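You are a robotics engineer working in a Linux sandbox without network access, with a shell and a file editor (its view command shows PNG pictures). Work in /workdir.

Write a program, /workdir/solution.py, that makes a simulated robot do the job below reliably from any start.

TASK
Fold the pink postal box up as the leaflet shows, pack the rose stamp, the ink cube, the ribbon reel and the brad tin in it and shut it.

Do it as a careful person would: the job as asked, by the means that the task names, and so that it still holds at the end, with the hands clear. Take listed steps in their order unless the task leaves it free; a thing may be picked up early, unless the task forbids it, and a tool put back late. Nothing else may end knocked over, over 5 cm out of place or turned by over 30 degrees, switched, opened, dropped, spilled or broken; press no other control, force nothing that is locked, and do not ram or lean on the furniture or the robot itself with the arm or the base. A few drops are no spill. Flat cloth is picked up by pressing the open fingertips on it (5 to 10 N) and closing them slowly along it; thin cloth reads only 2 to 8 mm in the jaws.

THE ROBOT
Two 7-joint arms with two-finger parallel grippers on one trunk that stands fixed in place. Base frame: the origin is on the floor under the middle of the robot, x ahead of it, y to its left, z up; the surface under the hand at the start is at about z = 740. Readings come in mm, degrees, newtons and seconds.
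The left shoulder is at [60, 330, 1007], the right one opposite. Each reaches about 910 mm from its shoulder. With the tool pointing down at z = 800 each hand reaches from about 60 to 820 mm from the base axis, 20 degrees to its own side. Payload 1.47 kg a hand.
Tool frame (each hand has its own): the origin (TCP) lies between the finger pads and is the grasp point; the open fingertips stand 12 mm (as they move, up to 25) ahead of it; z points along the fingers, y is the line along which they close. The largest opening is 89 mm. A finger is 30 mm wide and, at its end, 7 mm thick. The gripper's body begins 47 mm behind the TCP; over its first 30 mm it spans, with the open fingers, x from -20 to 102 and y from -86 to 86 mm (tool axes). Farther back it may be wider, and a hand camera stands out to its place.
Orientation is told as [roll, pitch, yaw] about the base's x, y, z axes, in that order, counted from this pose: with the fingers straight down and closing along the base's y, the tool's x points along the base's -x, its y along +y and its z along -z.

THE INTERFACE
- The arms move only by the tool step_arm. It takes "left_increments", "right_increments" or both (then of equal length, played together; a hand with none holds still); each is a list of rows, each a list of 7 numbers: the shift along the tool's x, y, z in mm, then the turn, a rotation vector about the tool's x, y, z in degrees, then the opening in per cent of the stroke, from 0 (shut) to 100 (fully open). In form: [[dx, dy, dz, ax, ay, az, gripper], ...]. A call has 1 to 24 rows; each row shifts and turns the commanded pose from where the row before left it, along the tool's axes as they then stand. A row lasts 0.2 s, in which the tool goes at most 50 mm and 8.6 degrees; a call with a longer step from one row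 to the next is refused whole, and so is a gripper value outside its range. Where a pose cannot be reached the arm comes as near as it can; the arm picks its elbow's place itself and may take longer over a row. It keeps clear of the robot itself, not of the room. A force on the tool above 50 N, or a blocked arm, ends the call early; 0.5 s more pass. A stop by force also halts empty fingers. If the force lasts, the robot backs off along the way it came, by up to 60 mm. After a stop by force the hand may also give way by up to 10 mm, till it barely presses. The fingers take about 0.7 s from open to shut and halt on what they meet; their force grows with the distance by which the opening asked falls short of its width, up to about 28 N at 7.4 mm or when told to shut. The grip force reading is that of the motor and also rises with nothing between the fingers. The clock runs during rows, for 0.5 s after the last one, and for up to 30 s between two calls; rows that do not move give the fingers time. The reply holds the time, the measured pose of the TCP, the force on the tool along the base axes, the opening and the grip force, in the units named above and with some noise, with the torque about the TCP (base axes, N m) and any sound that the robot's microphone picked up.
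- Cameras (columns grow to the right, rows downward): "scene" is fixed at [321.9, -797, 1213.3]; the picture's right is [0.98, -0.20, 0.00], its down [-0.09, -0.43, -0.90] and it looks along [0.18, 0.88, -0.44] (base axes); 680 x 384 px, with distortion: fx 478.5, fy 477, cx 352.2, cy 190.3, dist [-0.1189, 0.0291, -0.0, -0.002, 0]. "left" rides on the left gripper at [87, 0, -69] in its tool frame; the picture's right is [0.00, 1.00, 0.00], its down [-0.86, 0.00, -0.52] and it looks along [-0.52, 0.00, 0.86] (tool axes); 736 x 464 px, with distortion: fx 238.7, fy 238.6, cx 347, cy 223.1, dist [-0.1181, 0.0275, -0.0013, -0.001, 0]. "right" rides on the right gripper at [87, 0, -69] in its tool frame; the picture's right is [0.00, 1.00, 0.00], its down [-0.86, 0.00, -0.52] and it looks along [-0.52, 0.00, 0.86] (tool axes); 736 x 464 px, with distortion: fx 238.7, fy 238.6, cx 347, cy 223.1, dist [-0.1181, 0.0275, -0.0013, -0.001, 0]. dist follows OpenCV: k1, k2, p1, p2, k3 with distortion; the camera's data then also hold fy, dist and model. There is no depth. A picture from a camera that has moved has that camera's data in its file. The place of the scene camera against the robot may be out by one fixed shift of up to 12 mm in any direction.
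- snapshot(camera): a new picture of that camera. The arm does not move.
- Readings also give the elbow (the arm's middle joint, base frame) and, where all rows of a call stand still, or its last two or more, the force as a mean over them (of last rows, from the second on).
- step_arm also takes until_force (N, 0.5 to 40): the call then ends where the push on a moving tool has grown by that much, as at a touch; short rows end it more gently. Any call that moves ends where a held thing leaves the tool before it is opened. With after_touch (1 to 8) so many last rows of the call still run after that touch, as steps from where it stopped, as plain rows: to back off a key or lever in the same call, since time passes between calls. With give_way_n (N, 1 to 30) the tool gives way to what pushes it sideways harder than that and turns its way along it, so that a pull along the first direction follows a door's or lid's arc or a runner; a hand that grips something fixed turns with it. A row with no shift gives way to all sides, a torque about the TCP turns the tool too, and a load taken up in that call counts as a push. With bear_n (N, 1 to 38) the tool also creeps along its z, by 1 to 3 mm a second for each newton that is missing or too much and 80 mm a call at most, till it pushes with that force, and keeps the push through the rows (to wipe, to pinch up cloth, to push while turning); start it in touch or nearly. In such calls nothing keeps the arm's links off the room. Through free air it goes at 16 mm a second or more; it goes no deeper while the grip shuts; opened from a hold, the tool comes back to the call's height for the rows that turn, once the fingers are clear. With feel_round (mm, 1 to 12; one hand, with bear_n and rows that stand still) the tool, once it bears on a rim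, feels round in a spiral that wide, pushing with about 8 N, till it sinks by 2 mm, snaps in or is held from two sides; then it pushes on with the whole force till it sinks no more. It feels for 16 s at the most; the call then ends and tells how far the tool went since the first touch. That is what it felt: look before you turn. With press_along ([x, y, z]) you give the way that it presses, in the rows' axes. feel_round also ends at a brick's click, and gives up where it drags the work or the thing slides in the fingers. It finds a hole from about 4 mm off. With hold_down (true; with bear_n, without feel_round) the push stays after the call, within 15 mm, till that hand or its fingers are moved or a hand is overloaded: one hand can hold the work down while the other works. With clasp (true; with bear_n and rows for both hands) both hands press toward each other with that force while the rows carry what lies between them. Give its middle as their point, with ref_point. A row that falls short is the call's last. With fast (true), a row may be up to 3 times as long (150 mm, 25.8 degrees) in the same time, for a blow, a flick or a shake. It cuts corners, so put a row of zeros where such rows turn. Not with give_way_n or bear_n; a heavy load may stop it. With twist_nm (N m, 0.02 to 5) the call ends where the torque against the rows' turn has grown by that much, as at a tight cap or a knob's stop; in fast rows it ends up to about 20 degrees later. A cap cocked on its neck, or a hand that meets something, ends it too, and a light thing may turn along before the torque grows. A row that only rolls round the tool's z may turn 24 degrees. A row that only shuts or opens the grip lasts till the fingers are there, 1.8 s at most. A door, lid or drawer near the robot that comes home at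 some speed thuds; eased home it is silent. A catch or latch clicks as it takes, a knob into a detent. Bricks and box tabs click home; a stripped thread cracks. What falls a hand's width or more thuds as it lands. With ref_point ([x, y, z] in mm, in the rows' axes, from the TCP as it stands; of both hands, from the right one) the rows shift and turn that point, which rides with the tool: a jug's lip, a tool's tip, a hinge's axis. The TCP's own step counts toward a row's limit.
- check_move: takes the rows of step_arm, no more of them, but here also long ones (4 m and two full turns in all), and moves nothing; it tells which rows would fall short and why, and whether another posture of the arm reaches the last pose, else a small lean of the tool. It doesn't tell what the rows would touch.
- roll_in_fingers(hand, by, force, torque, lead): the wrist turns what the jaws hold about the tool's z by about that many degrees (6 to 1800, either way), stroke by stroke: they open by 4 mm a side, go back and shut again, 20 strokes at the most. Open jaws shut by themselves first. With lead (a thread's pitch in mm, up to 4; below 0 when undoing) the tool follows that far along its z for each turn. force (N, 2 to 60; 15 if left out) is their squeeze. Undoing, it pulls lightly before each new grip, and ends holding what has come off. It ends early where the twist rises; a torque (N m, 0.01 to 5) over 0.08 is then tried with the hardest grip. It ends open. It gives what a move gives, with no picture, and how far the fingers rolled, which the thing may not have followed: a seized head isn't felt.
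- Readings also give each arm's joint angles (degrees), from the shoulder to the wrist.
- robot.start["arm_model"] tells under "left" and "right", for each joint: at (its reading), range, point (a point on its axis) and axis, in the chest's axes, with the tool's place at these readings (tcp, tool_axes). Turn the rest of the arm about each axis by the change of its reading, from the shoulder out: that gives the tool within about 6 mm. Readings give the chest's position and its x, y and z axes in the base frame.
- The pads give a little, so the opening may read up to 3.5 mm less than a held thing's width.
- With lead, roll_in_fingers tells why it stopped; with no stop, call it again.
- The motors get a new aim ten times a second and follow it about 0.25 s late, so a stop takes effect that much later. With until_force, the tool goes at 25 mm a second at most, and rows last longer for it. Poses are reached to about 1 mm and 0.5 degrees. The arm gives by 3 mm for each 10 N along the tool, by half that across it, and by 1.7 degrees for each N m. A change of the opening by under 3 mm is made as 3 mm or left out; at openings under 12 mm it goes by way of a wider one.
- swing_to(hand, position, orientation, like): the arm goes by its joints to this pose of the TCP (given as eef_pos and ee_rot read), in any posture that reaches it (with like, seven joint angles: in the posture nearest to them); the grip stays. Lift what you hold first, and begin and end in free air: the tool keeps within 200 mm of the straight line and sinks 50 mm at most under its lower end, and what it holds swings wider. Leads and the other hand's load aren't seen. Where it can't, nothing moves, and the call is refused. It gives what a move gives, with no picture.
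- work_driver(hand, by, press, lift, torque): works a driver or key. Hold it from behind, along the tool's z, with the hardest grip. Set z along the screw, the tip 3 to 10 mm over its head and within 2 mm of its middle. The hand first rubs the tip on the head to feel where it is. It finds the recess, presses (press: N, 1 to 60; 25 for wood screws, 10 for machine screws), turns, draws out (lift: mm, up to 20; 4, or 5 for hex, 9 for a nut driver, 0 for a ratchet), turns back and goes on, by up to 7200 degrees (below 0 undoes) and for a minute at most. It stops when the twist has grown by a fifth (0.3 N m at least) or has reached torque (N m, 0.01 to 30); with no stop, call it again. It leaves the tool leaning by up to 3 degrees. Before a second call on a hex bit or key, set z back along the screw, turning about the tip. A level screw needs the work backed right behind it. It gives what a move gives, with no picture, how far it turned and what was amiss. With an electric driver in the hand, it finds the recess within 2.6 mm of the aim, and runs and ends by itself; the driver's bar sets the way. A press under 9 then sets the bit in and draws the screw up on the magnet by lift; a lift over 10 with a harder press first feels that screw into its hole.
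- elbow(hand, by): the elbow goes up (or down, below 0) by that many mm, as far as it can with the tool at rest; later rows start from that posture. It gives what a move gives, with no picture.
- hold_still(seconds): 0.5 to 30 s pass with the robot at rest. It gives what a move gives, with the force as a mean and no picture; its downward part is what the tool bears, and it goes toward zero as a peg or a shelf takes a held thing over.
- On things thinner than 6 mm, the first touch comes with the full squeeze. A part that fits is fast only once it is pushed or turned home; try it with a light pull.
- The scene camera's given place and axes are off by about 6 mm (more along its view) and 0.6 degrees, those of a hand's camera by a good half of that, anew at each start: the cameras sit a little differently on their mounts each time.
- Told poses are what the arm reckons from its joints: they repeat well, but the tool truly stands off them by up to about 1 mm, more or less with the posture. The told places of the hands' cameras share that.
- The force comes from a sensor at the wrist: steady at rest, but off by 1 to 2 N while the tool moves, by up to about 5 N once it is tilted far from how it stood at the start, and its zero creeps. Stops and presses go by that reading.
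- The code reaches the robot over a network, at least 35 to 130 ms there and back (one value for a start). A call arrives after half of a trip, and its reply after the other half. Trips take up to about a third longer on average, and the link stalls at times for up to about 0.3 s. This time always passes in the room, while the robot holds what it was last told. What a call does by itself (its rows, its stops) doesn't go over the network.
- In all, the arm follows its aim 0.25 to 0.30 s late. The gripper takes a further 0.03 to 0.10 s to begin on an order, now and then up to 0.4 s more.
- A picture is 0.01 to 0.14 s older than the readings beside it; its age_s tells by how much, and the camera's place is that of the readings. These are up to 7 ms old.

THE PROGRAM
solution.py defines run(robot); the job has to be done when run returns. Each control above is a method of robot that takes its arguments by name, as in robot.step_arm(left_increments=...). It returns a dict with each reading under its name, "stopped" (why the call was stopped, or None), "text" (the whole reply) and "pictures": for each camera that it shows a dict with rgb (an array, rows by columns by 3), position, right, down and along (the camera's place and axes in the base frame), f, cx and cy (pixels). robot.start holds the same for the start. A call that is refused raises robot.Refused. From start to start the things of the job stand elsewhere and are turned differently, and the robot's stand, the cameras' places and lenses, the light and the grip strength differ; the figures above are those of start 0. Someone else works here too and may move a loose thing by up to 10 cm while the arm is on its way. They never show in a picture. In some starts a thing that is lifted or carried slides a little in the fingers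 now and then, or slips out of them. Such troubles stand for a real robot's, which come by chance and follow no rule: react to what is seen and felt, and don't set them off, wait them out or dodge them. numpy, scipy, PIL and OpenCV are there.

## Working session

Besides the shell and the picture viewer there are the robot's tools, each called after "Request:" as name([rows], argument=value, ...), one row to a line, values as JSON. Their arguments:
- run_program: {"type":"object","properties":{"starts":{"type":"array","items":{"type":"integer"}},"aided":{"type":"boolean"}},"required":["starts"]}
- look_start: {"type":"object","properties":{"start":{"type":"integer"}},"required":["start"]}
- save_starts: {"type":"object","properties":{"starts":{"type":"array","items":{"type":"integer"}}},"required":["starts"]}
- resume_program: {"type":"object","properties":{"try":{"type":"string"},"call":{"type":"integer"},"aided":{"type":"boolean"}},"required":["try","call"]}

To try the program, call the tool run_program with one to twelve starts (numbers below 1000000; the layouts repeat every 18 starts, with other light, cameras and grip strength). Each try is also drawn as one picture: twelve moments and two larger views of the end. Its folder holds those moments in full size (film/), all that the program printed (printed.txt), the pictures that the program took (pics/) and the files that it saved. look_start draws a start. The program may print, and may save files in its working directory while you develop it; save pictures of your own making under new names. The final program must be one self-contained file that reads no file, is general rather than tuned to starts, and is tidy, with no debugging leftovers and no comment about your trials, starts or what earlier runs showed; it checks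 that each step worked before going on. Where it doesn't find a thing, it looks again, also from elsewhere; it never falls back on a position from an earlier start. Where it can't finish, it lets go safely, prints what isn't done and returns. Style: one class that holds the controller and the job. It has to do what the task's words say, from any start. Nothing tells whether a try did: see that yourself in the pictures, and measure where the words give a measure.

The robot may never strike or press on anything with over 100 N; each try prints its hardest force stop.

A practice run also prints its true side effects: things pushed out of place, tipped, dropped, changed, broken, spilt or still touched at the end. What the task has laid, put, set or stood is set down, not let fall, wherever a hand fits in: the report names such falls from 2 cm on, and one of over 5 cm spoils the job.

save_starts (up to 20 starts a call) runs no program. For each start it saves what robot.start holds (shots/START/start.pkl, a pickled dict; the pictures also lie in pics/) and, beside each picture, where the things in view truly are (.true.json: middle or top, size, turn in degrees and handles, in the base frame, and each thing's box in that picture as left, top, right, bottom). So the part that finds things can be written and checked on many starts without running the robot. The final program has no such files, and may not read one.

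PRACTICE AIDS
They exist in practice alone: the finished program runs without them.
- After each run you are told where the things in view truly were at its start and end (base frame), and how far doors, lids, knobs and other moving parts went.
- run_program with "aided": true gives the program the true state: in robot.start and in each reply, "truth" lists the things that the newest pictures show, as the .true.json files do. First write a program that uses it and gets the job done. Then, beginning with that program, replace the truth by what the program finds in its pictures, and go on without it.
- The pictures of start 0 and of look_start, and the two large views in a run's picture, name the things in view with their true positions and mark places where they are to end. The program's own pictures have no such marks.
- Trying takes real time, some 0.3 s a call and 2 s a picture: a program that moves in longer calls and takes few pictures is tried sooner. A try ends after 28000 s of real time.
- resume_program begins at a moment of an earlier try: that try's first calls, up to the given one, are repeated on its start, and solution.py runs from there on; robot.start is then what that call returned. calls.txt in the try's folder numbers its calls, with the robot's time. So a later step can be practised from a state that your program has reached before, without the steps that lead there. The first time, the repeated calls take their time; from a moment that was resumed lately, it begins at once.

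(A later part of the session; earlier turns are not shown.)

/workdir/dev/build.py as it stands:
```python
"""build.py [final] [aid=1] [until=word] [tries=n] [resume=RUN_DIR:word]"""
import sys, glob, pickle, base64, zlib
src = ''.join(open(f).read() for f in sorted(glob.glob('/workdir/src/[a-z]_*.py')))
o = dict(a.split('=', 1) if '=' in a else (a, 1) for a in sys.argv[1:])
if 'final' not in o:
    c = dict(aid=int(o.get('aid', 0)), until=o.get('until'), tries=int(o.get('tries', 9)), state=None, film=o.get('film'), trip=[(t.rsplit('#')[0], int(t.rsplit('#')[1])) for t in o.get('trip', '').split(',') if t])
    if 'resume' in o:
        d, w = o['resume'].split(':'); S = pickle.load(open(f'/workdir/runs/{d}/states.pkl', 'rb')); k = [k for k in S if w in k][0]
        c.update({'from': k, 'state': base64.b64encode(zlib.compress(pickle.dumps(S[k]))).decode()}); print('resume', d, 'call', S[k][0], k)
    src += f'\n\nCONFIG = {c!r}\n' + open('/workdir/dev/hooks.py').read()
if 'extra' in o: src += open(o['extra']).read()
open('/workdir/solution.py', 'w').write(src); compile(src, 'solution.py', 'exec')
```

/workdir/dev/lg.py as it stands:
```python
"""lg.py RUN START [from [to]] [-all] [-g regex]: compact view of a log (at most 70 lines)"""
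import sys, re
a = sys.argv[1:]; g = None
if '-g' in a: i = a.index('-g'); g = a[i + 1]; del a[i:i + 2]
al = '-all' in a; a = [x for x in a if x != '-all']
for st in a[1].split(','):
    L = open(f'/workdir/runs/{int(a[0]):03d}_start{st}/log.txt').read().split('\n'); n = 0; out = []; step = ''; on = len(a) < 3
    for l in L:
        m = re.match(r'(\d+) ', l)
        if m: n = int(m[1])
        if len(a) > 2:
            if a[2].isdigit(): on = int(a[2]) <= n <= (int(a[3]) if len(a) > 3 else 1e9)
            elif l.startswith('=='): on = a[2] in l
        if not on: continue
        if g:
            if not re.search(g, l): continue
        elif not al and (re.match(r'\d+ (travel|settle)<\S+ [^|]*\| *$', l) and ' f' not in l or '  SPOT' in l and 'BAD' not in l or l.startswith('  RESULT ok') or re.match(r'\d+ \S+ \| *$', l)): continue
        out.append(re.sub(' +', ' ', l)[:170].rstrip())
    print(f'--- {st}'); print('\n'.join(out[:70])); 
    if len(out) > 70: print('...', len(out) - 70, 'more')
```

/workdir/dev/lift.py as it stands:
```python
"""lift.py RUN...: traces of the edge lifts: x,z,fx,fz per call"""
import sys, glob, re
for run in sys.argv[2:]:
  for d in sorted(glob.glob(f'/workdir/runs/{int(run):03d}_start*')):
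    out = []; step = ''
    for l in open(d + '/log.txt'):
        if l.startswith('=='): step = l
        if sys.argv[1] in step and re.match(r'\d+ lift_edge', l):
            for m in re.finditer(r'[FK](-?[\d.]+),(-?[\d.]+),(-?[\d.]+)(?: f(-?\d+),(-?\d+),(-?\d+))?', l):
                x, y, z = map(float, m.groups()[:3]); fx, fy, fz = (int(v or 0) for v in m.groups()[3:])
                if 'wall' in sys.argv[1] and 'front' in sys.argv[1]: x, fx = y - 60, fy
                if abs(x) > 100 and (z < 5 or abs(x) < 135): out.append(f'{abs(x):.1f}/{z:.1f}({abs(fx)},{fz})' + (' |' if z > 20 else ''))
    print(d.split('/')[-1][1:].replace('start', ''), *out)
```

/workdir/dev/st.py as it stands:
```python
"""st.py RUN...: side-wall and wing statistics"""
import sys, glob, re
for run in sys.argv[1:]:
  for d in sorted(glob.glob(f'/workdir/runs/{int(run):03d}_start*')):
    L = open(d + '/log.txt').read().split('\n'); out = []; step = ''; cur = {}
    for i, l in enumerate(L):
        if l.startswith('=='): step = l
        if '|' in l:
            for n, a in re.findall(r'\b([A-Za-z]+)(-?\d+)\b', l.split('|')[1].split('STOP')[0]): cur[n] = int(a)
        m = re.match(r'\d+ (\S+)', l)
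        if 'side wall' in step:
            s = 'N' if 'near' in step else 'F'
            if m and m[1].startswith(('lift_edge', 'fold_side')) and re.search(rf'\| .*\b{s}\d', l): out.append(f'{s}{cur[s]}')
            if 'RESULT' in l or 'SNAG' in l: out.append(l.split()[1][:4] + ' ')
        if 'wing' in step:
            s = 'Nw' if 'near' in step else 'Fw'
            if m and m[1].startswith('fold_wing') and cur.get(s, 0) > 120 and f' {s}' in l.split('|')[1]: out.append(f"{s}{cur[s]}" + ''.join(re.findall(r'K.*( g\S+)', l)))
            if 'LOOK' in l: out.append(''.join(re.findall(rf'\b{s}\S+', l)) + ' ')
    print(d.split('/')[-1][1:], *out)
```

Request:
resume_program(try="072_start36", call=203, aided=true)

```text
start 36: the program ran to its end; ended at 562 s after 144 calls; force stops 0; side effects: none; picture: runs/074_start36/film.png
truly, at the start (base frame, mm): pink postal box middle [439.0, -4.0, 741.0], turned -164.0 degrees; rose stamp middle [595.0, 272.0, 750.0], turned 115.0 degrees; pink postal box inside top [440.0, -6.0, 743.0], turned -164.0 degrees; ink cube middle [636.0, 68.0, 750.0], turned -111.0 degrees; ribbon reel middle [673.0, -29.0, 750.0], turned 141.0 degrees; brad tin middle [655.0, -295.0, 750.0], turned -135.0 degrees; pink postal box inner wall middle [393.0, 154.0, 741.0], turned to -0.0 degrees (shut 90.0, open 0.0); pink postal box wall top middle [401.0, 126.0, 741.0], turned to -0.0 degrees (shut 90.0, open 0.0); pink postal box front wall middle [409.0, 99.0, 741.0], turned to -0.0 degrees (shut 90.0, open 0.0); pink postal box left front ear middle [511.0, 129.0, 741.0], turned to -0.0 degrees (shut 90.0, open 0.0); pink postal box back wall middle [469.0, -107.0, 741.0], turned to -0.0 degrees (shut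 90.0, open 0.0); pink postal box right back ear middle [366.0, -137.0, 741.0], turned to 0.0 degrees (shut 90.0, open 0.0); pink postal box lid middle [498.0, -205.0, 741.0], turned to 0.0 degrees (shut 90.0, open 0.0); pink postal box right lid wing middle [406.0, -235.0, 741.0], turned to 0.0 degrees (shut 90.0, open 0.0); pink postal box right front ear middle [306.0, 69.0, 741.0], turned to -0.0 degrees (shut 90.0, open 0.0); pink postal box left back ear middle [572.0, -77.0, 741.0], turned to 0.0 degrees (shut 90.0, open 0.0)
truly, at the end (base frame, mm): pink postal box middle [416.0, 7.0, 742.0], turned -177.0 degrees; rose stamp middle [595.0, 272.0, 750.0], turned 115.0 degrees; pink postal box inside top [416.0, 5.0, 743.0], turned -177.0 degrees; ink cube middle [636.0, 68.0, 750.0], turned -111.0 degrees; ribbon reel middle [673.0, -29.0, 750.0], turned 141.0 degrees; brad tin middle [655.0, -295.0, 750.0], turned -135.0 degrees; pink postal box wall top middle [411.0, 85.0, 792.0], turned to 92.5 degrees (shut 90.0, open 0.0); pink postal box left front ear middle [463.0, 88.0, 766.0], turned to 89.6 degrees (shut 90.0, open 0.0); pink postal box front wall middle [411.0, 88.0, 767.0], turned to 89.5 degrees (shut 90.0, open 0.0); pink postal box inner wall middle [412.0, 81.0, 767.0], turned to 86.7 degrees (shut 90.0, open 0.0); pink postal box left side middle [496.0, 11.0, 767.0], turned to 91.5 degrees (shut 90.0, open 0.0); pink postal box right side middle [335.0, 2.0, 767.0], turned to 91.5 degrees (shut 90.0, open 0.0); pink postal box left back ear middle [472.0, -68.0, 766.0], turned to 91.1 degrees (shut 90.0, open 0.0); pink postal box right back ear middle [368.0, -74.0, 766.0], turned to 90.9 degrees (shut 90.0, open 0.0); pink postal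 box back wall middle [422.0, -100.0, 741.0], turned to -0.0 degrees (shut 90.0, open 0.0); pink postal box lid middle [427.0, -202.0, 741.0], turned to 0.0 degrees (shut 90.0, open 0.0)
truly, parts that move: pink postal box inner wall turns from 90 (shut) to 0 (open) degrees: -0 at the start, -0 to 139.6 on the way, 86.7 at the end; pink postal box wall top turns from 90 (shut) to 0 (open) degrees: -0 at the start, -0 to 94.2 on the way, 92.5 at the end; pink postal box front wall turns from 90 (shut) to 0 (open) degrees: -0 at the start, -0.2 to 90.6 on the way, 89.5 at the end; pink postal box left front ear turns from 90 (shut) to 0 (open) degrees: -0 at the start, -0 to 90.1 on the way, 89.6 at the end; pink postal box back wall turns from 90 (shut) to 0 (open) degrees: -0 at the start, -1.4 to 0.3 on the way, -0 at the end; pink postal box right back ear turns from 90 (shut) to 0 (open) degrees: 0 at the start, 0 to 91.1 on the way, 90.9 at the end; pink postal box lid turns from 90 (shut) to 0 (open) degrees: 0 at the start, -0.3 to 0 on the way, 0 at the end; pink postal box right lid wing turns from 90 (shut) to 0 (open) degrees: 0 at the start, 0 to 0 on the way, 0 at the end
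roll the front wall in [203-347] ['!test trip', '!test trip', '!test trip', 'ok']
end 347 calls 561 s fw90 wt92 iw87 N92 Nbe91 Nfe90 F92 Fbe91 Ffe90
```

```bash
cd /workdir; python3 dev/lg.py 74 36 224 400 | cut -c1-170
```

```text
--- 36
224 roll_front:1195 F29.8,48.8,74.3 f-0,1,2 | wt12 iw61
225 roll_front:1196 F30.5,73.3,74.7 f-0,-0,2 g49 | fw85 iw68
226 roll_front:1206 F30.6,70.8,62.5 f0,-0,2 g52 | fw87 wt14 iw81
227 roll_front:1206 F30.3,70.5,51.1 f1,-0,2 g44 | fw85 iw100
228 roll_front:1206 F30.5,69.0,40.6 f0,-1,3 g31 | fw90 iw118
 SNAG test trip
 BACKOFF
229 back_off:1395 F30.9,67.8,40.3 f0,-0,3 g31 |
230 grip<back_off:1397 F34.4,68.9,51.9 g89 | fw57 wt4 iw62
231 withdraw<back_off:1398 F58.0,68.5,138.2 g89 | fw48 Ffe88
232 withdraw<let_go:1039 K-1.4,-99.4,83.8 | @417,4,4,0
233 park:399 F-14.0,393.8,265.7 |
234 park:399 K-61.3,-404.0,265.0 |
 LOOK 242 cover 0.77 cpu 12.1 err [-0.8 1.1 -0.6] N91 Nbe89(-2) Nfe89(-2) F89(-3) Fbe91(-1) Ffe91(+2) fw51(+3) wt-13(-17) iw75(+13)
 LOOK 246 cover 0.94 cpu 0.1 err [-0.9 0.5 -0.6] wt-12(-16) iw75(+14)
247 hold_floor:1008 K-0.1,-40.3,14.4 |
248 hold_floor:1010 K0.4,-40.6,5.2 | STOP touch
249 hold_floor:1012 K-0.2,-40.6,4.0 f4,4,16 |
250 hold_floor:1012 K-0.3,-40.7,3.9 f2,3,28 |
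253 lower<roll_front:1199 F30.1,109.4,68.2 g89 |
254 roll_front:1200 F29.8,61.0,84.2 g89 | fw84
255 roll_front:1201 F29.6,68.7,52.3 f-1,1,3 g34 | fw86 wt9 iw94
256 roll_front:1206 F30.1,69.9,41.7 f-1,1,4 g31 | wt12 iw119
257 roll_front:1206 F30.2,72.0,33.8 f-0,-1,5 g20 | fw90 iw137
 SNAG test trip
 BACKOFF
258 back_off:1395 F30.3,71.8,33.9 f0,0,2 g21 |
259 grip<back_off:1397 F33.5,71.6,46.2 f-1,2,1 g89 | fw53 wt4 iw72
260 withdraw<back_off:1398 F56.1,71.7,133.7 g89 K-0.8,-41.0,3.8 f1,1,28 | fw50
261 withdraw<let_go:1039 K-3.4,-99.9,83.5 |
262 park:399 F-12.1,397.7,264.6 |
 UNWIND left [31.8, -37.2, -33.7]
264 park:399 K-60.8,-402.5,264.2 |
 LOOK 272 cover 0.76 cpu 11.9 err [-1.2 0.9 0.4] N91 Nbe89(-2) Nfe87(-2) F91(-1) Fbe90(-1) Ffe91(+2) fw49(-1) wt18(+14) iw59(-13)
 LOOK 276 cover 0.94 cpu 0.2 err [-1. 0.5 0.3] wt19(+15) iw58(-14)
277 hold_floor:1008 K0.3,-39.4,13.8 |
278 hold_floor:1010 K0.3,-40.0,5.4 | STOP touch
279 hold_floor:1012 K0.1,-40.3,3.8 f3,4,18 |
280 hold_floor:1012 K-0.0,-40.3,3.8 f1,3,27 |
281 travel<roll_front:1198 F29.7,108.9,116.0 f0,-1,-1 g89 |
283 lower<roll_front:1199 F29.9,109.3,68.6 g89 |
284 roll_front:1200 F29.6,61.0,84.4 f0,2,-1 g89 | fw84
285 roll_front:1201 F29.8,68.3,52.5 f-2,1,4 g34 | fw86 wt7 iw96 @416,2,3,0
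286 roll_front:1206 F30.2,70.4,41.9 f-1,1,4 g30 | wt10 iw122
287 roll_front:1206 F30.2,72.3,35.0 f-0,-1,5 g19 | fw90 wt12 iw140 Ffe90
288 roll_front:1209 F30.1,72.4,34.2 f-3,0,13 g18 | wt16
289 withdraw<let_go:1039 F30.3,72.6,33.4 f-3,1,12 g18 K-1.8,-100.4,84.4 | wt18 iw137
290 roll_front:1211 K-58.6,77.2,62.1 | wt20
291 settle<roll_front:1213 F30.5,72.7,32.8 f-2,-0,11 g18 |
292 roll_front:1215 K-58.3,76.3,58.2 f-1,-1,8 | wt21
293 roll_front:1217 F30.8,73.6,31.0 f-2,0,12 g16 K-58.4,76.0,57.4 f-1,-1,18 | wt28 iw133
294 roll_front:1218 F30.7,77.7,26.7 f-1,2,7 g9.6/4 K-58.5,74.3,55.2 f-2,-4,25 | wt58 iw120
295 press_rim:1176 F29.9,78.5,23.3 f-0,2,1 g10.0/4 K-58.5,73.0,54.6 f-0,-1,2 | wt63 iw116 @417,4,3,1 STOP in row 2 (left hand): the held thing left the tool; the commande
 SNAG test trip
 BACKOFF
296 back_off:1395 F29.9,78.4,23.3 f1,3,2 g9.2/12 | iw118
297 withdraw<back_off:1398 F29.2,77.6,23.4 f-1,1,2 g9.2/12 K-60.3,38.5,136.6 |
298 back_off:1395 | @415,2,3,1
299 grip<back_off:1397 F31.8,76.5,35.0 f-1,1,2 g89 | fw52 wt34 iw81 Ffe88 @415,7,4,0
300 withdraw<back_off:1398 F54.9,75.2,122.2 g89 |
301 park:399 F-11.5,397.3,264.8 |
302 park:399 K-57.3,-400.5,266.0 |
 LOOK 310 cover 0.78 cpu 11.0 err [-0.9 1.3 -0.5] N91 Nbe88(-3) Nfe87(-2) F89(-3) Fbe91(-0) Ffe91(+2) fw53(+1) wt33(-1) iw82(+1)
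 LOOK 314 cover 0.95 cpu 0.2 err [-0.9 0.3 -0.5] Nbe88(-3) wt38(+4) iw78(-3)
315 hold_floor:1008 K-0.3,-40.1,14.3 |
316 hold_floor:1010 F184.1,131.7,269.6 K-0.4,-40.0,5.4 f-0,-0,2 | STOP touch
317 hold_floor:1012 K-0.3,-40.2,3.9 f4,4,17 |
318 hold_floor:1012 K-0.3,-40.3,3.9 f2,4,28 |
319 park:399 F-11.3,393.7,265.8 |
 UNWIND left [31.7, -37.3, -33.5]
... 21 more
```

```bash
cd /workdir; python3 dev/build.py "trip=wait<fold_side#2,wait<raise_back#1,wait<fold_wing#1,wait<fold_flap#1,press:#2,grip<carry#2,travel<set_down#5"
```

```text
(no output)
```

Request:
run_program(starts=[36,39,47,45], aided=true)

```text
start 36: the program ran to its end; ended at 441 s after 256 calls; force stops 5, the hardest at 54 N; side effects: none; picture: runs/075_start36/film.png
truly, at the start (base frame, mm): pink postal box middle [439.0, -4.0, 741.0], turned -164.0 degrees; rose stamp middle [595.0, 272.0, 750.0], turned 115.0 degrees; pink postal box inside top [440.0, -6.0, 743.0], turned -164.0 degrees; ink cube middle [636.0, 68.0, 750.0], turned -111.0 degrees; ribbon reel middle [673.0, -29.0, 750.0], turned 141.0 degrees; brad tin middle [655.0, -295.0, 750.0], turned -135.0 degrees; pink postal box inner wall middle [393.0, 154.0, 741.0], turned to -0.0 degrees (shut 90.0, open 0.0); pink postal box wall top middle [401.0, 126.0, 741.0], turned to -0.0 degrees (shut 90.0, open 0.0); pink postal box front wall middle [409.0, 99.0, 741.0], turned to -0.0 degrees (shut 90.0, open 0.0); pink postal box left front ear middle [511.0, 129.0, 741.0], turned to -0.0 degrees (shut 90.0, open 0.0); pink postal box back wall middle [469.0, -107.0, 741.0], turned to -0.0 degrees (shut 90.0, open 0.0); pink postal box right back ear middle [366.0, -137.0, 741.0], turned to 0.0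 degrees (shut 90.0, open 0.0); pink postal box lid middle [498.0, -205.0, 741.0], turned to 0.0 degrees (shut 90.0, open 0.0); pink postal box right lid wing middle [406.0, -235.0, 741.0], turned to 0.0 degrees (shut 90.0, open 0.0); pink postal box right front ear middle [306.0, 69.0, 741.0], turned to -0.0 degrees (shut 90.0, open 0.0); pink postal box left back ear middle [572.0, -77.0, 741.0], turned to 0.0 degrees (shut 90.0, open 0.0)
truly, at the end (base frame, mm): pink postal box middle [353.0, 57.0, 741.0], turned 162.0 degrees; rose stamp middle [595.0, 272.0, 750.0], turned 115.0 degrees; pink postal box inside top [353.0, 56.0, 743.0], turned 162.0 degrees; ink cube middle [636.0, 68.0, 750.0], turned -111.0 degrees; ribbon reel middle [673.0, -29.0, 750.0], turned 141.0 degrees; brad tin middle [655.0, -295.0, 750.0], turned -135.0 degrees; feed table middle [454.0, 430.0, 765.0], turned -90.0 degrees; crank middle [349.0, 465.0, 750.0], turned 0.0 degrees; feed table middle [454.0, 560.0, 765.0], turned -90.0 degrees; bridge plate middle [554.0, 460.0, 755.0], turned -90.0 degrees; pink postal box inner wall middle [404.0, 214.0, 743.0], turned to 0.0 degrees (shut 90.0, open 0.0); thumb nut middle [339.0, 600.0, 747.0], turned -90.0 degrees; pink postal box right front ear middle [290.0, 185.0, 767.0], turned to -38.1 degrees (shut 90.0, open 0.0); pink postal box lid flap middle [257.0, -234.0, 742.0], turned to 0.0 degrees (shut 90.0, open 0.0); pink postal box wall top middle [396.0, 187.0, 742.0], turned to 0.0 degrees (shut 90.0, open 0.0); pink postal box left lid wing middle [379.0, -175.0, 742.0], turned to 0.6 degrees (shut 90.0, open 0.0)
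truly, parts that move: pink postal box inner wall turns from 90 (shut) to 0 (open) degrees: -0 at the start, -0 to -0 on the way, 0 at the end; pink postal box wall top turns from 90 (shut) to 0 (open) degrees: -0 at the start, -0 to -0 on the way, 0 at the end; pink postal box front wall turns from 90 (shut) to 0 (open) degrees: -0 at the start, -0 to 0.9 on the way, 0.7 at the end; pink postal box left front ear turns from 90 (shut) to 0 (open) degrees: -0 at the start, -76.5 to -0 on the way, -42.7 at the end; pink postal box back wall turns from 90 (shut) to 0 (open) degrees: -0 at the start, -1.3 to 0.2 on the way, 0 at the end; pink postal box right back ear turns from 90 (shut) to 0 (open) degrees: 0 at the start, -71.3 to 0 on the way, -38 at the end; pink postal box lid turns from 90 (shut) to 0 (open) degrees: 0 at the start, -0.1 to 0.3 on the way, -0 at the end; pink postal box right lid wing turns from 90 (shut) to 0 (open) degrees: 0 at the start, 0 to 0.5 on the way, 0.5 at the end
fold the far side wall [75-137] ['!test trip', 'ok']
fold the far back ear [137-251] ['!stopped in row 13 (left hand): the force on the tool passed its limit ', '!stopped in row 11 (left hand): the force on the tool passed its limit ', '!stopped in row 9 (left hand): the force on the tool passed its limit a', '!stopped in row 8 (left hand): the force on the tool passed its limit a', '!stopped in row 8 (left hand): the force on the tool passed its limit a']
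Stopped: could not fold the far back ear: stopped in row 8 (left hand): the force on the tool passed its limit at 50 N (the readings are from after the stop); the commanded pose is now the measured one. Not done: fold the far back ear, fold the near back ear, fold the far front ear, fold the near front ear, roll the front wall in, fold the back wall, fold the far wing, fold the near wing, fold the flap, pack the rose stamp, pack the ink cube, pack the ribbon reel, pack the brad tin, shut the lid.
end 256 calls 441 s fw1 N90 Nbe-38 Nfe-38 F93 Fbe5 Ffe-43

start 39: the program ran to its end; ended at 477 s after 269 calls; force stops 5, the hardest at 55 N; side effects: kit box lid is still touched; picture: runs/075_start39/film.png
truly, at the start (base frame, mm): pink postal box middle [470.0, -68.0, 741.0], turned 4.0 degrees; rose stamp middle [642.0, 53.0, 750.0], turned -157.0 degrees; pink postal box inside top [470.0, -66.0, 743.0], turned 4.0 degrees; ink cube middle [654.0, -149.0, 750.0], turned 173.0 degrees; ribbon reel middle [643.0, -89.0, 750.0], turned 174.0 degrees; brad tin middle [644.0, -270.0, 750.0], turned -132.0 degrees; pink postal box left lid wing middle [358.0, 137.0, 741.0], turned to 0.0 degrees (shut 90.0, open 0.0); pink postal box left back ear middle [356.0, 30.0, 741.0], turned to 0.0 degrees (shut 90.0, open 0.0); pink postal box lid middle [455.0, 141.0, 741.0], turned to 0.0 degrees (shut 90.0, open 0.0); pink postal box back wall middle [462.0, 39.0, 741.0], turned to -0.0 degrees (shut 90.0, open 0.0); pink postal box left front ear middle [372.0, -183.0, 741.0], turned to -0.0 degrees (shut 90.0, open 0.0); pink postal box inner wall middle [483.0, -232.0, 741.0], turned to 0.0 degrees (shut 90.0, open 0.0); pink postal box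 wall top middle [481.0, -204.0, 741.0], turned to -0.0 degrees (shut 90.0, open 0.0); pink postal box lid flap middle [447.0, 238.0, 741.0], turned to 0.0 degrees (shut 90.0, open 0.0); pink postal box front wall middle [479.0, -175.0, 741.0], turned to -0.0 degrees (shut 90.0, open 0.0); pink postal box left side middle [364.0, -76.0, 741.0], turned to -0.0 degrees (shut 90.0, open 0.0)
truly, at the end (base frame, mm): pink postal box middle [349.0, -118.0, 741.0], turned 25.0 degrees; rose stamp middle [642.0, 53.0, 750.0], turned -157.0 degrees; pink postal box inside top [349.0, -116.0, 743.0], turned 25.0 degrees; ink cube middle [654.0, -149.0, 750.0], turned 173.0 degrees; ribbon reel middle [637.0, 123.0, 750.0], turned 179.0 degrees; brad tin middle [644.0, -270.0, 750.0], turned -132.0 degrees; feed table middle [454.0, 430.0, 765.0], turned -90.0 degrees; crank middle [349.0, 465.0, 750.0], turned 0.0 degrees; pink postal box left front ear middle [303.0, -252.0, 767.0], turned to -38.0 degrees (shut 90.0, open 0.0); feed table middle [454.0, 560.0, 765.0], turned -90.0 degrees; pink postal box inner wall middle [420.0, -266.0, 743.0], turned to -0.0 degrees (shut 90.0, open 0.0); pink postal box wall top middle [408.0, -240.0, 742.0], turned to -0.0 degrees (shut 90.0, open 0.0); bridge plate middle [554.0, 460.0, 755.0], turned -90.0 degrees; pink postal box front wall middle [396.0, -214.0, 742.0], turned to 0.7 degrees (shut 90.0, open 0.0); thumb nut middle [339.0, 600.0, 747.0], turned -90.0 degrees; pink postal box right front ear middle [482.0, -165.0, 769.0], turned to -42.9 degrees (shut 90.0, open 0.0)
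truly, parts that move: pink postal box left lid wing turns from 90 (shut) to 0 (open) degrees: 0 at the start, 0 to 0.4 on the way, 0.4 at the end; pink postal box left back ear turns from 90 (shut) to 0 (open) degrees: 0 at the start, -71.2 to 0.1 on the way, -38 at the end; pink postal box lid turns from 90 (shut) to 0 (open) degrees: 0 at the start, -0.1 to 0.5 on the way, 0 at the end; pink postal box back wall turns from 90 (shut) to 0 (open) degrees: -0 at the start, -0.8 to 0.2 on the way, -0 at the end; pink postal box left front ear turns from 90 (shut) to 0 (open) degrees: -0 at the start, -71.2 to -0 on the way, -38 at the end; pink postal box inner wall turns from 90 (shut) to 0 (open) degrees: 0 at the start, 0 to 0 on the way, -0 at the end; pink postal box wall top turns from 90 (shut) to 0 (open) degrees: -0 at the start, -0 to -0 on the way, -0 at the end; pink postal box lid flap turns from 90 (shut) to 0 (open) degrees: 0 at the start, 0 to 0.2 on the way, 0.2 at the end
fold the far side wall [86-154] ['!test trip', 'ok']
fold the far back ear [154-264] ['!stopped in row 14 (right hand): the force on the tool passed its limit', '!stopped in row 9 (right hand): the force on the tool passed its limit ', '!stopped in row 9 (right hand): the force on the tool passed its limit ', '!stopped in row 9 (right hand): the force on the tool passed its limit ', '!stopped in row 9 (right hand): the force on the tool passed its limit ']
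Stopped: could not fold the far back ear: stopped in row 9 (right hand): the force on the tool passed its limit at 50 N (the readings are from after the stop); the commanded pose is now the measured one. Not done: fold the far back ear, fold the near back ear, fold the far front ear, fold the near front ear, roll the front wall in, fold the back wall, fold the far wing, fold the near wing, fold the flap, pack the rose stamp, pack the ink cube, pack the ribbon reel, pack the brad tin, shut the lid.
end 269 calls 477 s fw1 N90 Nbe-38 Nfe-38 F96 Fw1 Fbe5 Ffe-43

start 47: the program ran to its end; ended at 484 s after 271 calls; force stops 5, the hardest at 53 N; side effects: none; picture: runs/075_start47/film.png
truly, at the start (base frame, mm): pink postal box middle [495.0, 111.0, 741.0], turned 161.0 degrees; rose stamp middle [694.0, 225.0, 750.0], turned 69.0 degrees; pink postal box inside top [495.0, 110.0, 743.0], turned 161.0 degrees; ink cube middle [672.0, 132.0, 750.0], turned -109.0 degrees; ribbon reel middle [656.0, -81.0, 750.0], turned -6.0 degrees; brad tin middle [582.0, -296.0, 750.0], turned -64.0 degrees; pink postal box right front ear middle [430.0, 248.0, 741.0], turned to -0.0 degrees (shut 90.0, open 0.0); pink postal box right side middle [394.0, 147.0, 741.0], turned to -0.0 degrees (shut 90.0, open 0.0); pink postal box lid flap middle [394.0, -178.0, 741.0], turned to 0.0 degrees (shut 90.0, open 0.0); pink postal box lid middle [426.0, -86.0, 741.0], turned to 0.0 degrees (shut 90.0, open 0.0); pink postal box right lid wing middle [334.0, -58.0, 741.0], turned to 0.0 degrees (shut 90.0, open 0.0); pink postal box front wall middle [531.0, 213.0, 741.0], turned to -0.0 degrees (shut 90.0, open 0.0); pink postal box wall top middle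 [540.0, 240.0, 741.0], turned to -0.0 degrees (shut 90.0, open 0.0); pink postal box inner wall middle [549.0, 267.0, 741.0], turned to -0.0 degrees (shut 90.0, open 0.0); pink postal box left lid wing middle [517.0, -121.0, 741.0], turned to 0.0 degrees (shut 90.0, open 0.0); pink postal box right back ear middle [359.0, 46.0, 741.0], turned to 0.0 degrees (shut 90.0, open 0.0)
truly, at the end (base frame, mm): pink postal box middle [366.0, 68.0, 742.0], turned 157.0 degrees; rose stamp middle [694.0, 225.0, 750.0], turned 69.0 degrees; pink postal box inside top [365.0, 67.0, 743.0], turned 157.0 degrees; ink cube middle [636.0, -153.0, 750.0], turned -110.0 degrees; ribbon reel middle [656.0, -81.0, 750.0], turned -6.0 degrees; brad tin middle [582.0, -296.0, 750.0], turned -64.0 degrees; feed table middle [504.0, 430.0, 765.0], turned -90.0 degrees; crank middle [399.0, 465.0, 750.0], turned 0.0 degrees; feed table middle [504.0, 560.0, 765.0], turned -90.0 degrees; pink postal box right front ear middle [314.0, 200.0, 767.0], turned to -36.0 degrees (shut 90.0, open 0.0); pink postal box inner wall middle [430.0, 220.0, 743.0], turned to -0.0 degrees (shut 90.0, open 0.0); thumb nut middle [389.0, 600.0, 747.0], turned -90.0 degrees; pink postal box wall top middle [419.0, 194.0, 742.0], turned to -0.0 degrees (shut 90.0, open 0.0); bridge plate middle [604.0, 460.0, 755.0], turned -90.0 degrees; pink postal box lid flap middle [248.0, -215.0, 742.0], turned to 0.1 degrees (shut 90.0, open 0.0); pink postal box front wall middle [408.0, 167.0, 742.0], turned to 0.9 degrees (shut 90.0, open 0.0)
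truly, parts that move: pink postal box right front ear turns from 90 (shut) to 0 (open) degrees: -0 at the start, -68.4 to -0 on the way, -36 at the end; pink postal box right side turns from 90 (shut) to 0 (open) degrees: -0 at the start, -0 to 157.8 on the way, 89.6 at the end; pink postal box lid flap turns from 90 (shut) to 0 (open) degrees: 0 at the start, 0 to 0.2 on the way, 0.1 at the end; pink postal box lid turns from 90 (shut) to 0 (open) degrees: 0 at the start, -0.1 to 0.9 on the way, 0.1 at the end; pink postal box right lid wing turns from 90 (shut) to 0 (open) degrees: 0 at the start, 0 to 0.5 on the way, 0.4 at the end; pink postal box front wall turns from 90 (shut) to 0 (open) degrees: -0 at the start, -0 to 0.9 on the way, 0.9 at the end; pink postal box wall top turns from 90 (shut) to 0 (open) degrees: -0 at the start, -0 to -0 on the way, -0 at the end; pink postal box inner wall turns from 90 (shut) to 0 (open) degrees: -0 at the start, -0 to -0 on the way, -0 at the end
fold the far side wall [91-155] ['!test trip', 'ok']
fold the far back ear [155-266] ['!stopped in row 14 (left hand): the force on the tool passed its limit ', '!stopped in row 11 (left hand): the force on the tool passed its limit ', '!stopped in row 9 (left hand): the force on the tool passed its limit a', '!stopped in row 10 (left hand): the force on the tool passed its limit ', '!stopped in row 10 (left hand): the force on the tool passed its limit ']
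Stopped: could not fold the far back ear: stopped in row 10 (left hand): the force on the tool passed its limit at 51 N (the readings are from after the stop); the commanded pose is now the measured one. Not done: fold the far back ear, fold the near back ear, fold the far front ear, fold the near front ear, roll the front wall in, fold the back wall, fold the far wing, fold the near wing, fold the flap, pack the rose stamp, pack the ink cube, pack the ribbon reel, pack the brad tin, shut the lid.
end 271 calls 484 s fw1 N90 Nbe-36 Nfe-36 F96 Fbe5 Ffe-43

start 45: the program ran to its end; ended at 478 s after 276 calls; force stops 5, the hardest at 52 N; side effects: none; picture: runs/075_start45/film.png
truly, at the start (base frame, mm): pink postal box middle [536.0, -225.0, 741.0], turned 162.0 degrees; rose stamp middle [497.0, 16.0, 750.0], turned -9.0 degrees; pink postal box inside top [535.0, -227.0, 743.0], turned 162.0 degrees; ink cube middle [700.0, 32.0, 750.0], turned 23.0 degrees; ribbon reel middle [712.0, -56.0, 750.0], turned 144.0 degrees; brad tin middle [767.0, -320.0, 750.0], turned 82.0 degrees; pink postal box right back ear middle [401.0, -295.0, 741.0], turned to 0.0 degrees (shut 90.0, open 0.0); pink postal box right lid wing middle [379.0, -398.0, 741.0], turned to 0.0 degrees (shut 90.0, open 0.0); pink postal box back wall middle [503.0, -328.0, 741.0], turned to -0.0 degrees (shut 90.0, open 0.0); pink postal box lid middle [472.0, -425.0, 741.0], turned to -0.0 degrees (shut 90.0, open 0.0); pink postal box right side middle [433.0, -193.0, 741.0], turned to -0.0 degrees (shut 90.0, open 0.0); pink postal box lid flap middle [442.0, -518.0, 741.0], turned to -0.0 degrees (shut 90.0, open 0.0); pink postal box right front ear middle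 [466.0, -90.0, 741.0], turned to -0.0 degrees (shut 90.0, open 0.0); pink postal box left lid wing middle [563.0, -457.0, 741.0], turned to 0.0 degrees (shut 90.0, open 0.0); pink postal box left back ear middle [605.0, -360.0, 741.0], turned to 0.0 degrees (shut 90.0, open 0.0); pink postal box inner wall middle [586.0, -69.0, 741.0], turned to -0.0 degrees (shut 90.0, open 0.0)
truly, at the end (base frame, mm): pink postal box middle [383.0, 60.0, 741.0], turned 153.0 degrees; rose stamp middle [601.0, 196.0, 750.0], turned -2.0 degrees; pink postal box inside top [382.0, 59.0, 743.0], turned 153.0 degrees; ink cube middle [700.0, 32.0, 750.0], turned 23.0 degrees; ribbon reel middle [712.0, -56.0, 750.0], turned 144.0 degrees; brad tin middle [767.0, -320.0, 750.0], turned 82.0 degrees; pink postal box right front ear middle [340.0, 195.0, 767.0], turned to -36.9 degrees (shut 90.0, open 0.0); pink postal box inner wall middle [456.0, 207.0, 743.0], turned to -0.0 degrees (shut 90.0, open 0.0); pink postal box left lid wing middle [374.0, -173.0, 742.0], turned to 0.6 degrees (shut 90.0, open 0.0); pink postal box wall top middle [444.0, 182.0, 742.0], turned to 0.0 degrees (shut 90.0, open 0.0); pink postal box lid flap middle [245.0, -214.0, 741.0], turned to 0.0 degrees (shut 90.0, open 0.0); pink postal box front wall middle [431.0, 156.0, 742.0], turned to 0.8 degrees (shut 90.0, open 0.0); pink postal box lid middle [289.0, -127.0, 741.0], turned to -0.0 degrees (shut 90.0, open 0.0); pink postal box right side middle [310.0, 97.0, 767.0], turned to 89.7 degrees (shut 90.0, open 0.0); pink postal box left front ear middle [516.0, 105.0, 769.0], turned to -43.0 degrees (shut 90.0, open 0.0); pink postal box left back ear middle [403.0, -70.0, 767.0], turned to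 4.9 degrees (shut 90.0, open 0.0)
truly, parts that move: pink postal box right back ear turns from 90 (shut) to 0 (open) degrees: 0 at the start, -69.7 to 0.1 on the way, -36.8 at the end; pink postal box right lid wing turns from 90 (shut) to 0 (open) degrees: 0 at the start, 0 to 0.4 on the way, 0.3 at the end; pink postal box back wall turns from 90 (shut) to 0 (open) degrees: -0 at the start, -11.8 to 0.2 on the way, 0 at the end; pink postal box lid turns from 90 (shut) to 0 (open) degrees: -0 at the start, -0 to 0.5 on the way, -0 at the end; pink postal box right side turns from 90 (shut) to 0 (open) degrees: -0 at the start, -0 to 158.2 on the way, 89.7 at the end; pink postal box lid flap turns from 90 (shut) to 0 (open) degrees: -0 at the start, -0 to -0 on the way, 0 at the end; pink postal box right front ear turns from 90 (shut) to 0 (open) degrees: -0 at the start, -69.8 to -0 on the way, -36.9 at the end; pink postal box left lid wing turns from 90 (shut) to 0 (open) degrees: 0 at the start, 0 to 0.6 on the way, 0.6 at the end
fold the far side wall [93-155] ['!test trip', 'ok']
fold the far back ear [155-271] ['!stopped in row 2 (left hand): the force on the tool passed its limit a', '!stopped in row 8 (left hand): the force on the tool passed its limit a', '!stopped in row 9 (left hand): the force on the tool passed its limit a', '!stopped in row 11 (left hand): the force on the tool passed its limit ', '!stopped in row 10 (right hand): the force on the tool passed its limit']
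Stopped: could not fold the far back ear: stopped in row 10 (right hand): the force on the tool passed its limit at 51 N (the readings are from after the stop); the commanded pose is now the measured one. Not done: fold the far back ear, fold the near back ear, fold the far front ear, fold the near front ear, roll the front wall in, fold the back wall, fold the far wing, fold the near wing, fold the flap, pack the rose stamp, pack the ink cube, pack the ribbon reel, pack the brad tin, shut the lid.
end 276 calls 478 s fw1 N90 Nbe-37 Nfe-37 F96 Fbe5 Ffe-43
```

```bash
cd /workdir; python3 dev/lg.py 75 36 100 175 | cut -c1-170; python3 dev/lift.py "near side" 75 | cut -c1-400
```

```text
--- 36
100 lift_edge:1079 F-31.0,24.8,4.0 f-4,-0,29 K137.8,-34.9,-0.5 f13,-1,5 |
101 lift_edge:1081 K120.0,-36.6,36.2 f11,-1,5 | F47
102 lift_edge:1082 F-31.9,24.4,3.9 f-1,-0,32 K147.0,-35.5,7.0 | F19
103 fold_side:1113 K119.6,-47.9,30.1 f5,-0,-0 | F60
104 fold_side:1118 K54.8,-47.5,20.9 f4,-2,25 | F146 Fbe-23 Ffe-23
105 wait<fold_side:1119 K50.9,-47.5,13.6 f4,-0,15 | F160 Fbe-75 Ffe-75
 SNAG test trip
 BACKOFF
106 back_off:1395 K52.0,-47.4,16.4 f1,-0,4 | F156 Fbe-67 Ffe-67
107 withdraw<back_off:1398 K50.5,-49.2,106.6 | F92 Fbe-40 Ffe-40
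108 withdraw<let_go:1039 F-31.9,83.8,84.1 | @422,-1,3,0
109 park:399 F-14.2,401.5,266.7 |
110 park:399 K-73.6,-396.4,264.8 |
 LOOK 118 cover 0.78 cpu 6.8 err [-1. 1.6 0.4] N90 Nbe-38(+0) Nfe-38 F88(-4)
119 park:399 F177.4,138.9,270.0 K-64.6,-397.7,265.5 |
 LOOK 123 cover 0.97 cpu 0.2 err [-0.3 0.7 0.4]
124 hold_floor:1008 F-29.4,24.9,13.6 |
125 hold_floor:1010 F-29.7,25.1,5.4 | STOP touch
126 hold_floor:1012 F-29.8,25.0,4.0 f2,-4,18 |
127 hold_floor:1012 F-29.8,25.1,4.0 f2,-4,26 |
 LOOK 131 cover 0.92 cpu 0.6 err [-1.1 1.2 0.4] Nbe-44(-6) F77(-15)
132 fold_side:1113 F-29.2,24.7,3.9 f2,-2,27 K117.9,-48.3,30.2 |
133 fold_side:1118 K51.9,-48.6,14.1 f5,-0,15 | F160 Fbe-75 Ffe-75
134 wait<fold_side:1119 | Fbe-76 Ffe-76
135 fold_side:1120 K112.2,-48.6,75.7 | F95 Fbe-43 Ffe-43
 LOOK 137 cover 0.94 cpu 1.5 err [-0.9 0.7 0.4] Nbe-42(-4) F95(-1) Fbe-32(+11) Ffe-32(+11)
== fold the far back ear call 137
140 fold_ear:1141 F-29.9,25.4,3.9 f1,-2,28 K124.7,-87.7,55.5 |
141 lower<fold_ear:1142 K124.9,-87.6,27.1 |
142 fold_ear:1143 F-35.5,37.1,5.4 f1,-0,2 K73.3,-84.0,29.2 | Fbe13 @406,12,0,0 STOP in row 13 (left hand): the force on the tool passed its limit at 54 N (t
 SNAG stopped in row 13 (left hand): the force on the tool passed its limit at 54 N (the readings are from after the stop); the commanded pose is now the measured one
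 BACKOFF
143 back_off:1395 | Fbe7
144 withdraw<back_off:1398 K71.0,-96.9,119.7 | Fbe5
145 withdraw<let_go:1039 F-35.0,95.1,87.2 |
146 park:399 F-18.5,402.7,265.0 |
147 park:399 K-65.1,-397.4,263.7 |
 LOOK 155 cover 0.80 cpu 10.3 err [-1.3 1.8 0.2] N90 Nbe-38 Nfe-38 F96(+0) Fbe1(-4) Ffe-43(-0)
 LOOK 159 cover 0.95 cpu 0.1 err [-1.7 2. 0.3] Nbe-42(-4) Fbe2(-3)
160 hold_floor:1008 F-29.5,24.8,13.9 |
161 hold_floor:1010 F-28.7,24.7,6.1 | STOP touch
162 hold_floor:1012 F-29.4,26.6,4.0 f5,-3,15 |
163 hold_floor:1012 F-29.5,26.7,3.9 f1,-3,28 g1.2/2 |
166 fold_ear:1141 K113.2,-108.7,55.5 |
167 lower<fold_ear:1142 K113.0,-108.0,27.3 |
168 fold_ear:1143 F-35.5,36.6,5.6 f-1,1,4 K72.9,-85.0,29.5 | F97 @390,21,-4,0 STOP in row 11 (left hand): the force on the tool passed its limit at 51 N (t
 SNAG stopped in row 11 (left hand): the force on the tool passed its limit at 51 N (the readings are from after the stop); the commanded pose is now the measured one
 BACKOFF
169 back_off:1395 K72.8,-83.7,29.7 |
170 withdraw<back_off:1398 K69.5,-94.9,118.6 | F96
171 withdraw<let_go:1039 F-34.7,95.2,85.8 |
172 park:399 F-23.2,386.5,264.3 |
173 park:399 K-25.9,-414.1,263.7 |
75_36 142.7/-0.1(0,0) 142.8/-0.1(0,3) 142.8/-0.1(2,4) 141.0/0.0(2,3) 138.4/0.4(3,0) 138.9/0.2(1,2) 139.0/-0.1(2,4) 138.5/0.0(5,3) 138.2/0.0(7,4) 137.5/-0.1(11,3) 137.1/-0.1(13,4) 119.8/37.2(9,4) |
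75_39 142.5/-0.2(0,0) 142.5/-0.3(1,2) 142.5/-0.3(3,4) 139.7/0.0(0,0) 139.5/-0.2(0,3) 139.3/-0.2(3,4) 139.2/-0.4(4,4) 138.8/-0.3(7,3) 138.7/0.0(9,3) 138.2/0.0(12,3) 119.2/38.1(9,5) |
75_45 142.6/0.4(0,0) 142.2/-0.5(0,2) 141.9/-0.6(1,3) 139.0/-0.3(0,0) 136.9/1.0(3,7) 140.5/0.0(0,0) 141.0/-0.5(1,2) 140.5/-0.7(2,3) 139.0/-0.9(2,3) 138.7/-0.9(4,4) 138.2/-0.6(6,2) 137.7/-0.5(10,4) 137.3/-0.6(13,5) 119.2/37.1(10,5) |
75_47 143.1/0.8(0,0) 143.2/-0.2(1,3) 141.2/-0.3(0,0) 139.9/-0.1(2,2) 138.8/-0.3(3,1) 138.8/-0.3(3,3) 138.8/-0.3(5,4) 138.4/-0.3(8,3) 138.0/0.2(12,5) 137.7/0.2(12,2) 137.3/0.0(14,3) 119.3/38.1(10,5) |
```

```bash
cd /workdir; python3 dev/st.py 67 68 69 70 75 | cut -c1-200; for r in 067 068; do grep -h -E "^[0-9]+ fold_side:[0-9]+ .*(F9[3-9]|N9[3-9])" runs/${r}_start*/log.txt | cut -c1-120; done
```

```text
67_start12 N33 N11 N51 N148 N91 ok  F31 F10 F52 F146 F92 ok  Fw153 g3.2/25 Fw89  Nw152 g3.2/25 Nw90 
67_start13 N34 N12 N55 N148 N91 ok  F33 F11 F54 F146 F92 ok  Fw153 g3.7/20 Fw89  Nw153 g3.1/20 Nw90 
67_start14 N33 N11 N52 N148 N91 ok  F31 F10 F52 F146 F92 ok  Fw152 g3.5/25 Fw89  Nw153 g3.1/25 Nw90 
67_start15 N34 N11 N52 N148 N91 ok  F32 F10 F41 F146 F92 ok  Fw152 g3.6/25 Fw88  Nw153 g3.2/25 Nw91 
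67_start16 N34 N11 N54 N149 N91 ok  F32 F10 F41 F146 F92 ok  Fw151 g3.7/25 Fw88  Nw152 g3.1/25 Nw90 
67_start4 N34 N12 N52 N149 N92 ok  F32 F11 F40 F146 F92 ok  Fw153 g3.6/26 Fw90  Nw153 g3.2/25 Nw90 
67_start7 N35 N12 N54 N149 N92 ok  F32 F11 F16 no  F14 F45 F18 F60 F146 F92 ok  Fw152 g3.6/25 Fw89  Nw153 g3.1/25 Nw90 
67_start8 N34 N11 N51 N147 N91 ok  F32 F11 F51 F146 F92 ok  Fw152 g3.6/25 Fw89  Nw153 g3.1/25 Nw90 
68_start36 N33 N11 N52 N147 N91 ok  F32 F11 F42 F146 F92 ok  Fw153 g3.2/24 Fw89  Nw153 g3.2/26 Nw91 
68_start37 N34 N12 N52 N147 N91 ok  F32 F11 F40 F117 stop  F147 F92 ok  Fw151 g3.7/25 Fw89  Nw153 g3.3/25 Nw90 
68_start38 N35 N12 N53 N146 N90 ok  F32 F10 F51 F146 F92 ok  Fw145 g4.8/19 Fw84  Nw153 g3.2/18 Nw91 
68_start39 N34 N11 N52 N148 N91 ok  F31 F10 F52 F146 F92 ok  Fw151 g3.6/24 Fw90  Nw153 g3.2/24 Nw90 
68_start41 N34 N11 N53 N147 N91 ok  F31 F10 F51 F146 F92 ok  Fw151 g3.7/25 Fw87  Nw153 g3.3/25 Nw90 
68_start42 N34 N12 N52 N146 N89 ok  F32 F10 F43 F146 F83 ok  Fw153 g3.3/26 Fw90  Nw153 g3.6/24 Nw91 
68_start45 N34 N11 N54 N147 N91 ok  F32 F10 F12 no  F6 F38 F14 F57 F146 F92 ok  Fw151 g3.6/25 Fw88  Nw153 g3.1/25 Nw91 
68_start46 N34 N11 N52 N148 N91 ok  F33 F11 F40 F119 stop  F146 F92 ok  Fw151 g3.6/25 Fw88  Nw153 g3.2/25 Nw91 
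68_start47 N34 N11 N52 N146 N90 ok  F32 F11 F53 F146 F92 ok  Fw151 g3.5/25 Fw88  Nw153 g3.3/25 Nw90 
68_start53 N33 N11 N51 N148 N91 ok  F32 F10 F51 F146 F92 ok  Fw152 g3.6/25 Fw89  Nw153 g3.2/25 Nw91 
69_start37 N33 N11 N53 N147 N91 ok  F32 F10 F14 F40 F122 stop  F146 F92 ok 
69_start4 N34 N12 N13 N52 N149 N92 ok  F32 F11 F15 F41 F146 F92 ok 
69_start45 no  no  N34 N11 N53 N149 N92 ok  F32 F10 F15 F51 F145 F92 ok 
69_start46 N33 N10 N50 N148 N91 ok  F31 F10 F14 F51 F146 F92 ok 
69_start47 no  no  N34 N12 N50 N146 N90 ok  F33 F11 F16 F55 F146 F92 ok 
69_start7 N33 N11 N52 N148 N92 ok  F31 F10 F14 no  F9 F41 F16 F20 F56 F145 F92 ok 
70_start37 N48 N19 N58 N148 N92 ok  F46 F18 F60 F146 F92 ok 
70_start45 N48 N19 N58 N148 N91 ok  F47 F19 F60 F146 F92 ok 
70_start47 N49 N20 N60 N148 N92 ok  F46 F19 F60 F146 F92 ok 
70_start7 N48 N19 N59 N148 N92 ok  F47 F20 F60 F146 F92 ok 
75_start36 N48 N19 N59 N148 N92 ok  F47 F19 F60 F146 test  F160 F95 ok 
75_start39 N49 N20 N60 N148 N92 ok  F48 F19 F59 F146 test  F160 F96 ok 
75_start45 N49 N20 N60 N148 N91 ok  F47 F19 F60 F146 test  F160 F96 ok 
75_start47 N49 N20 N60 N148 N91 ok  F47 F19 F61 F146 test  F160 F96 ok 
```

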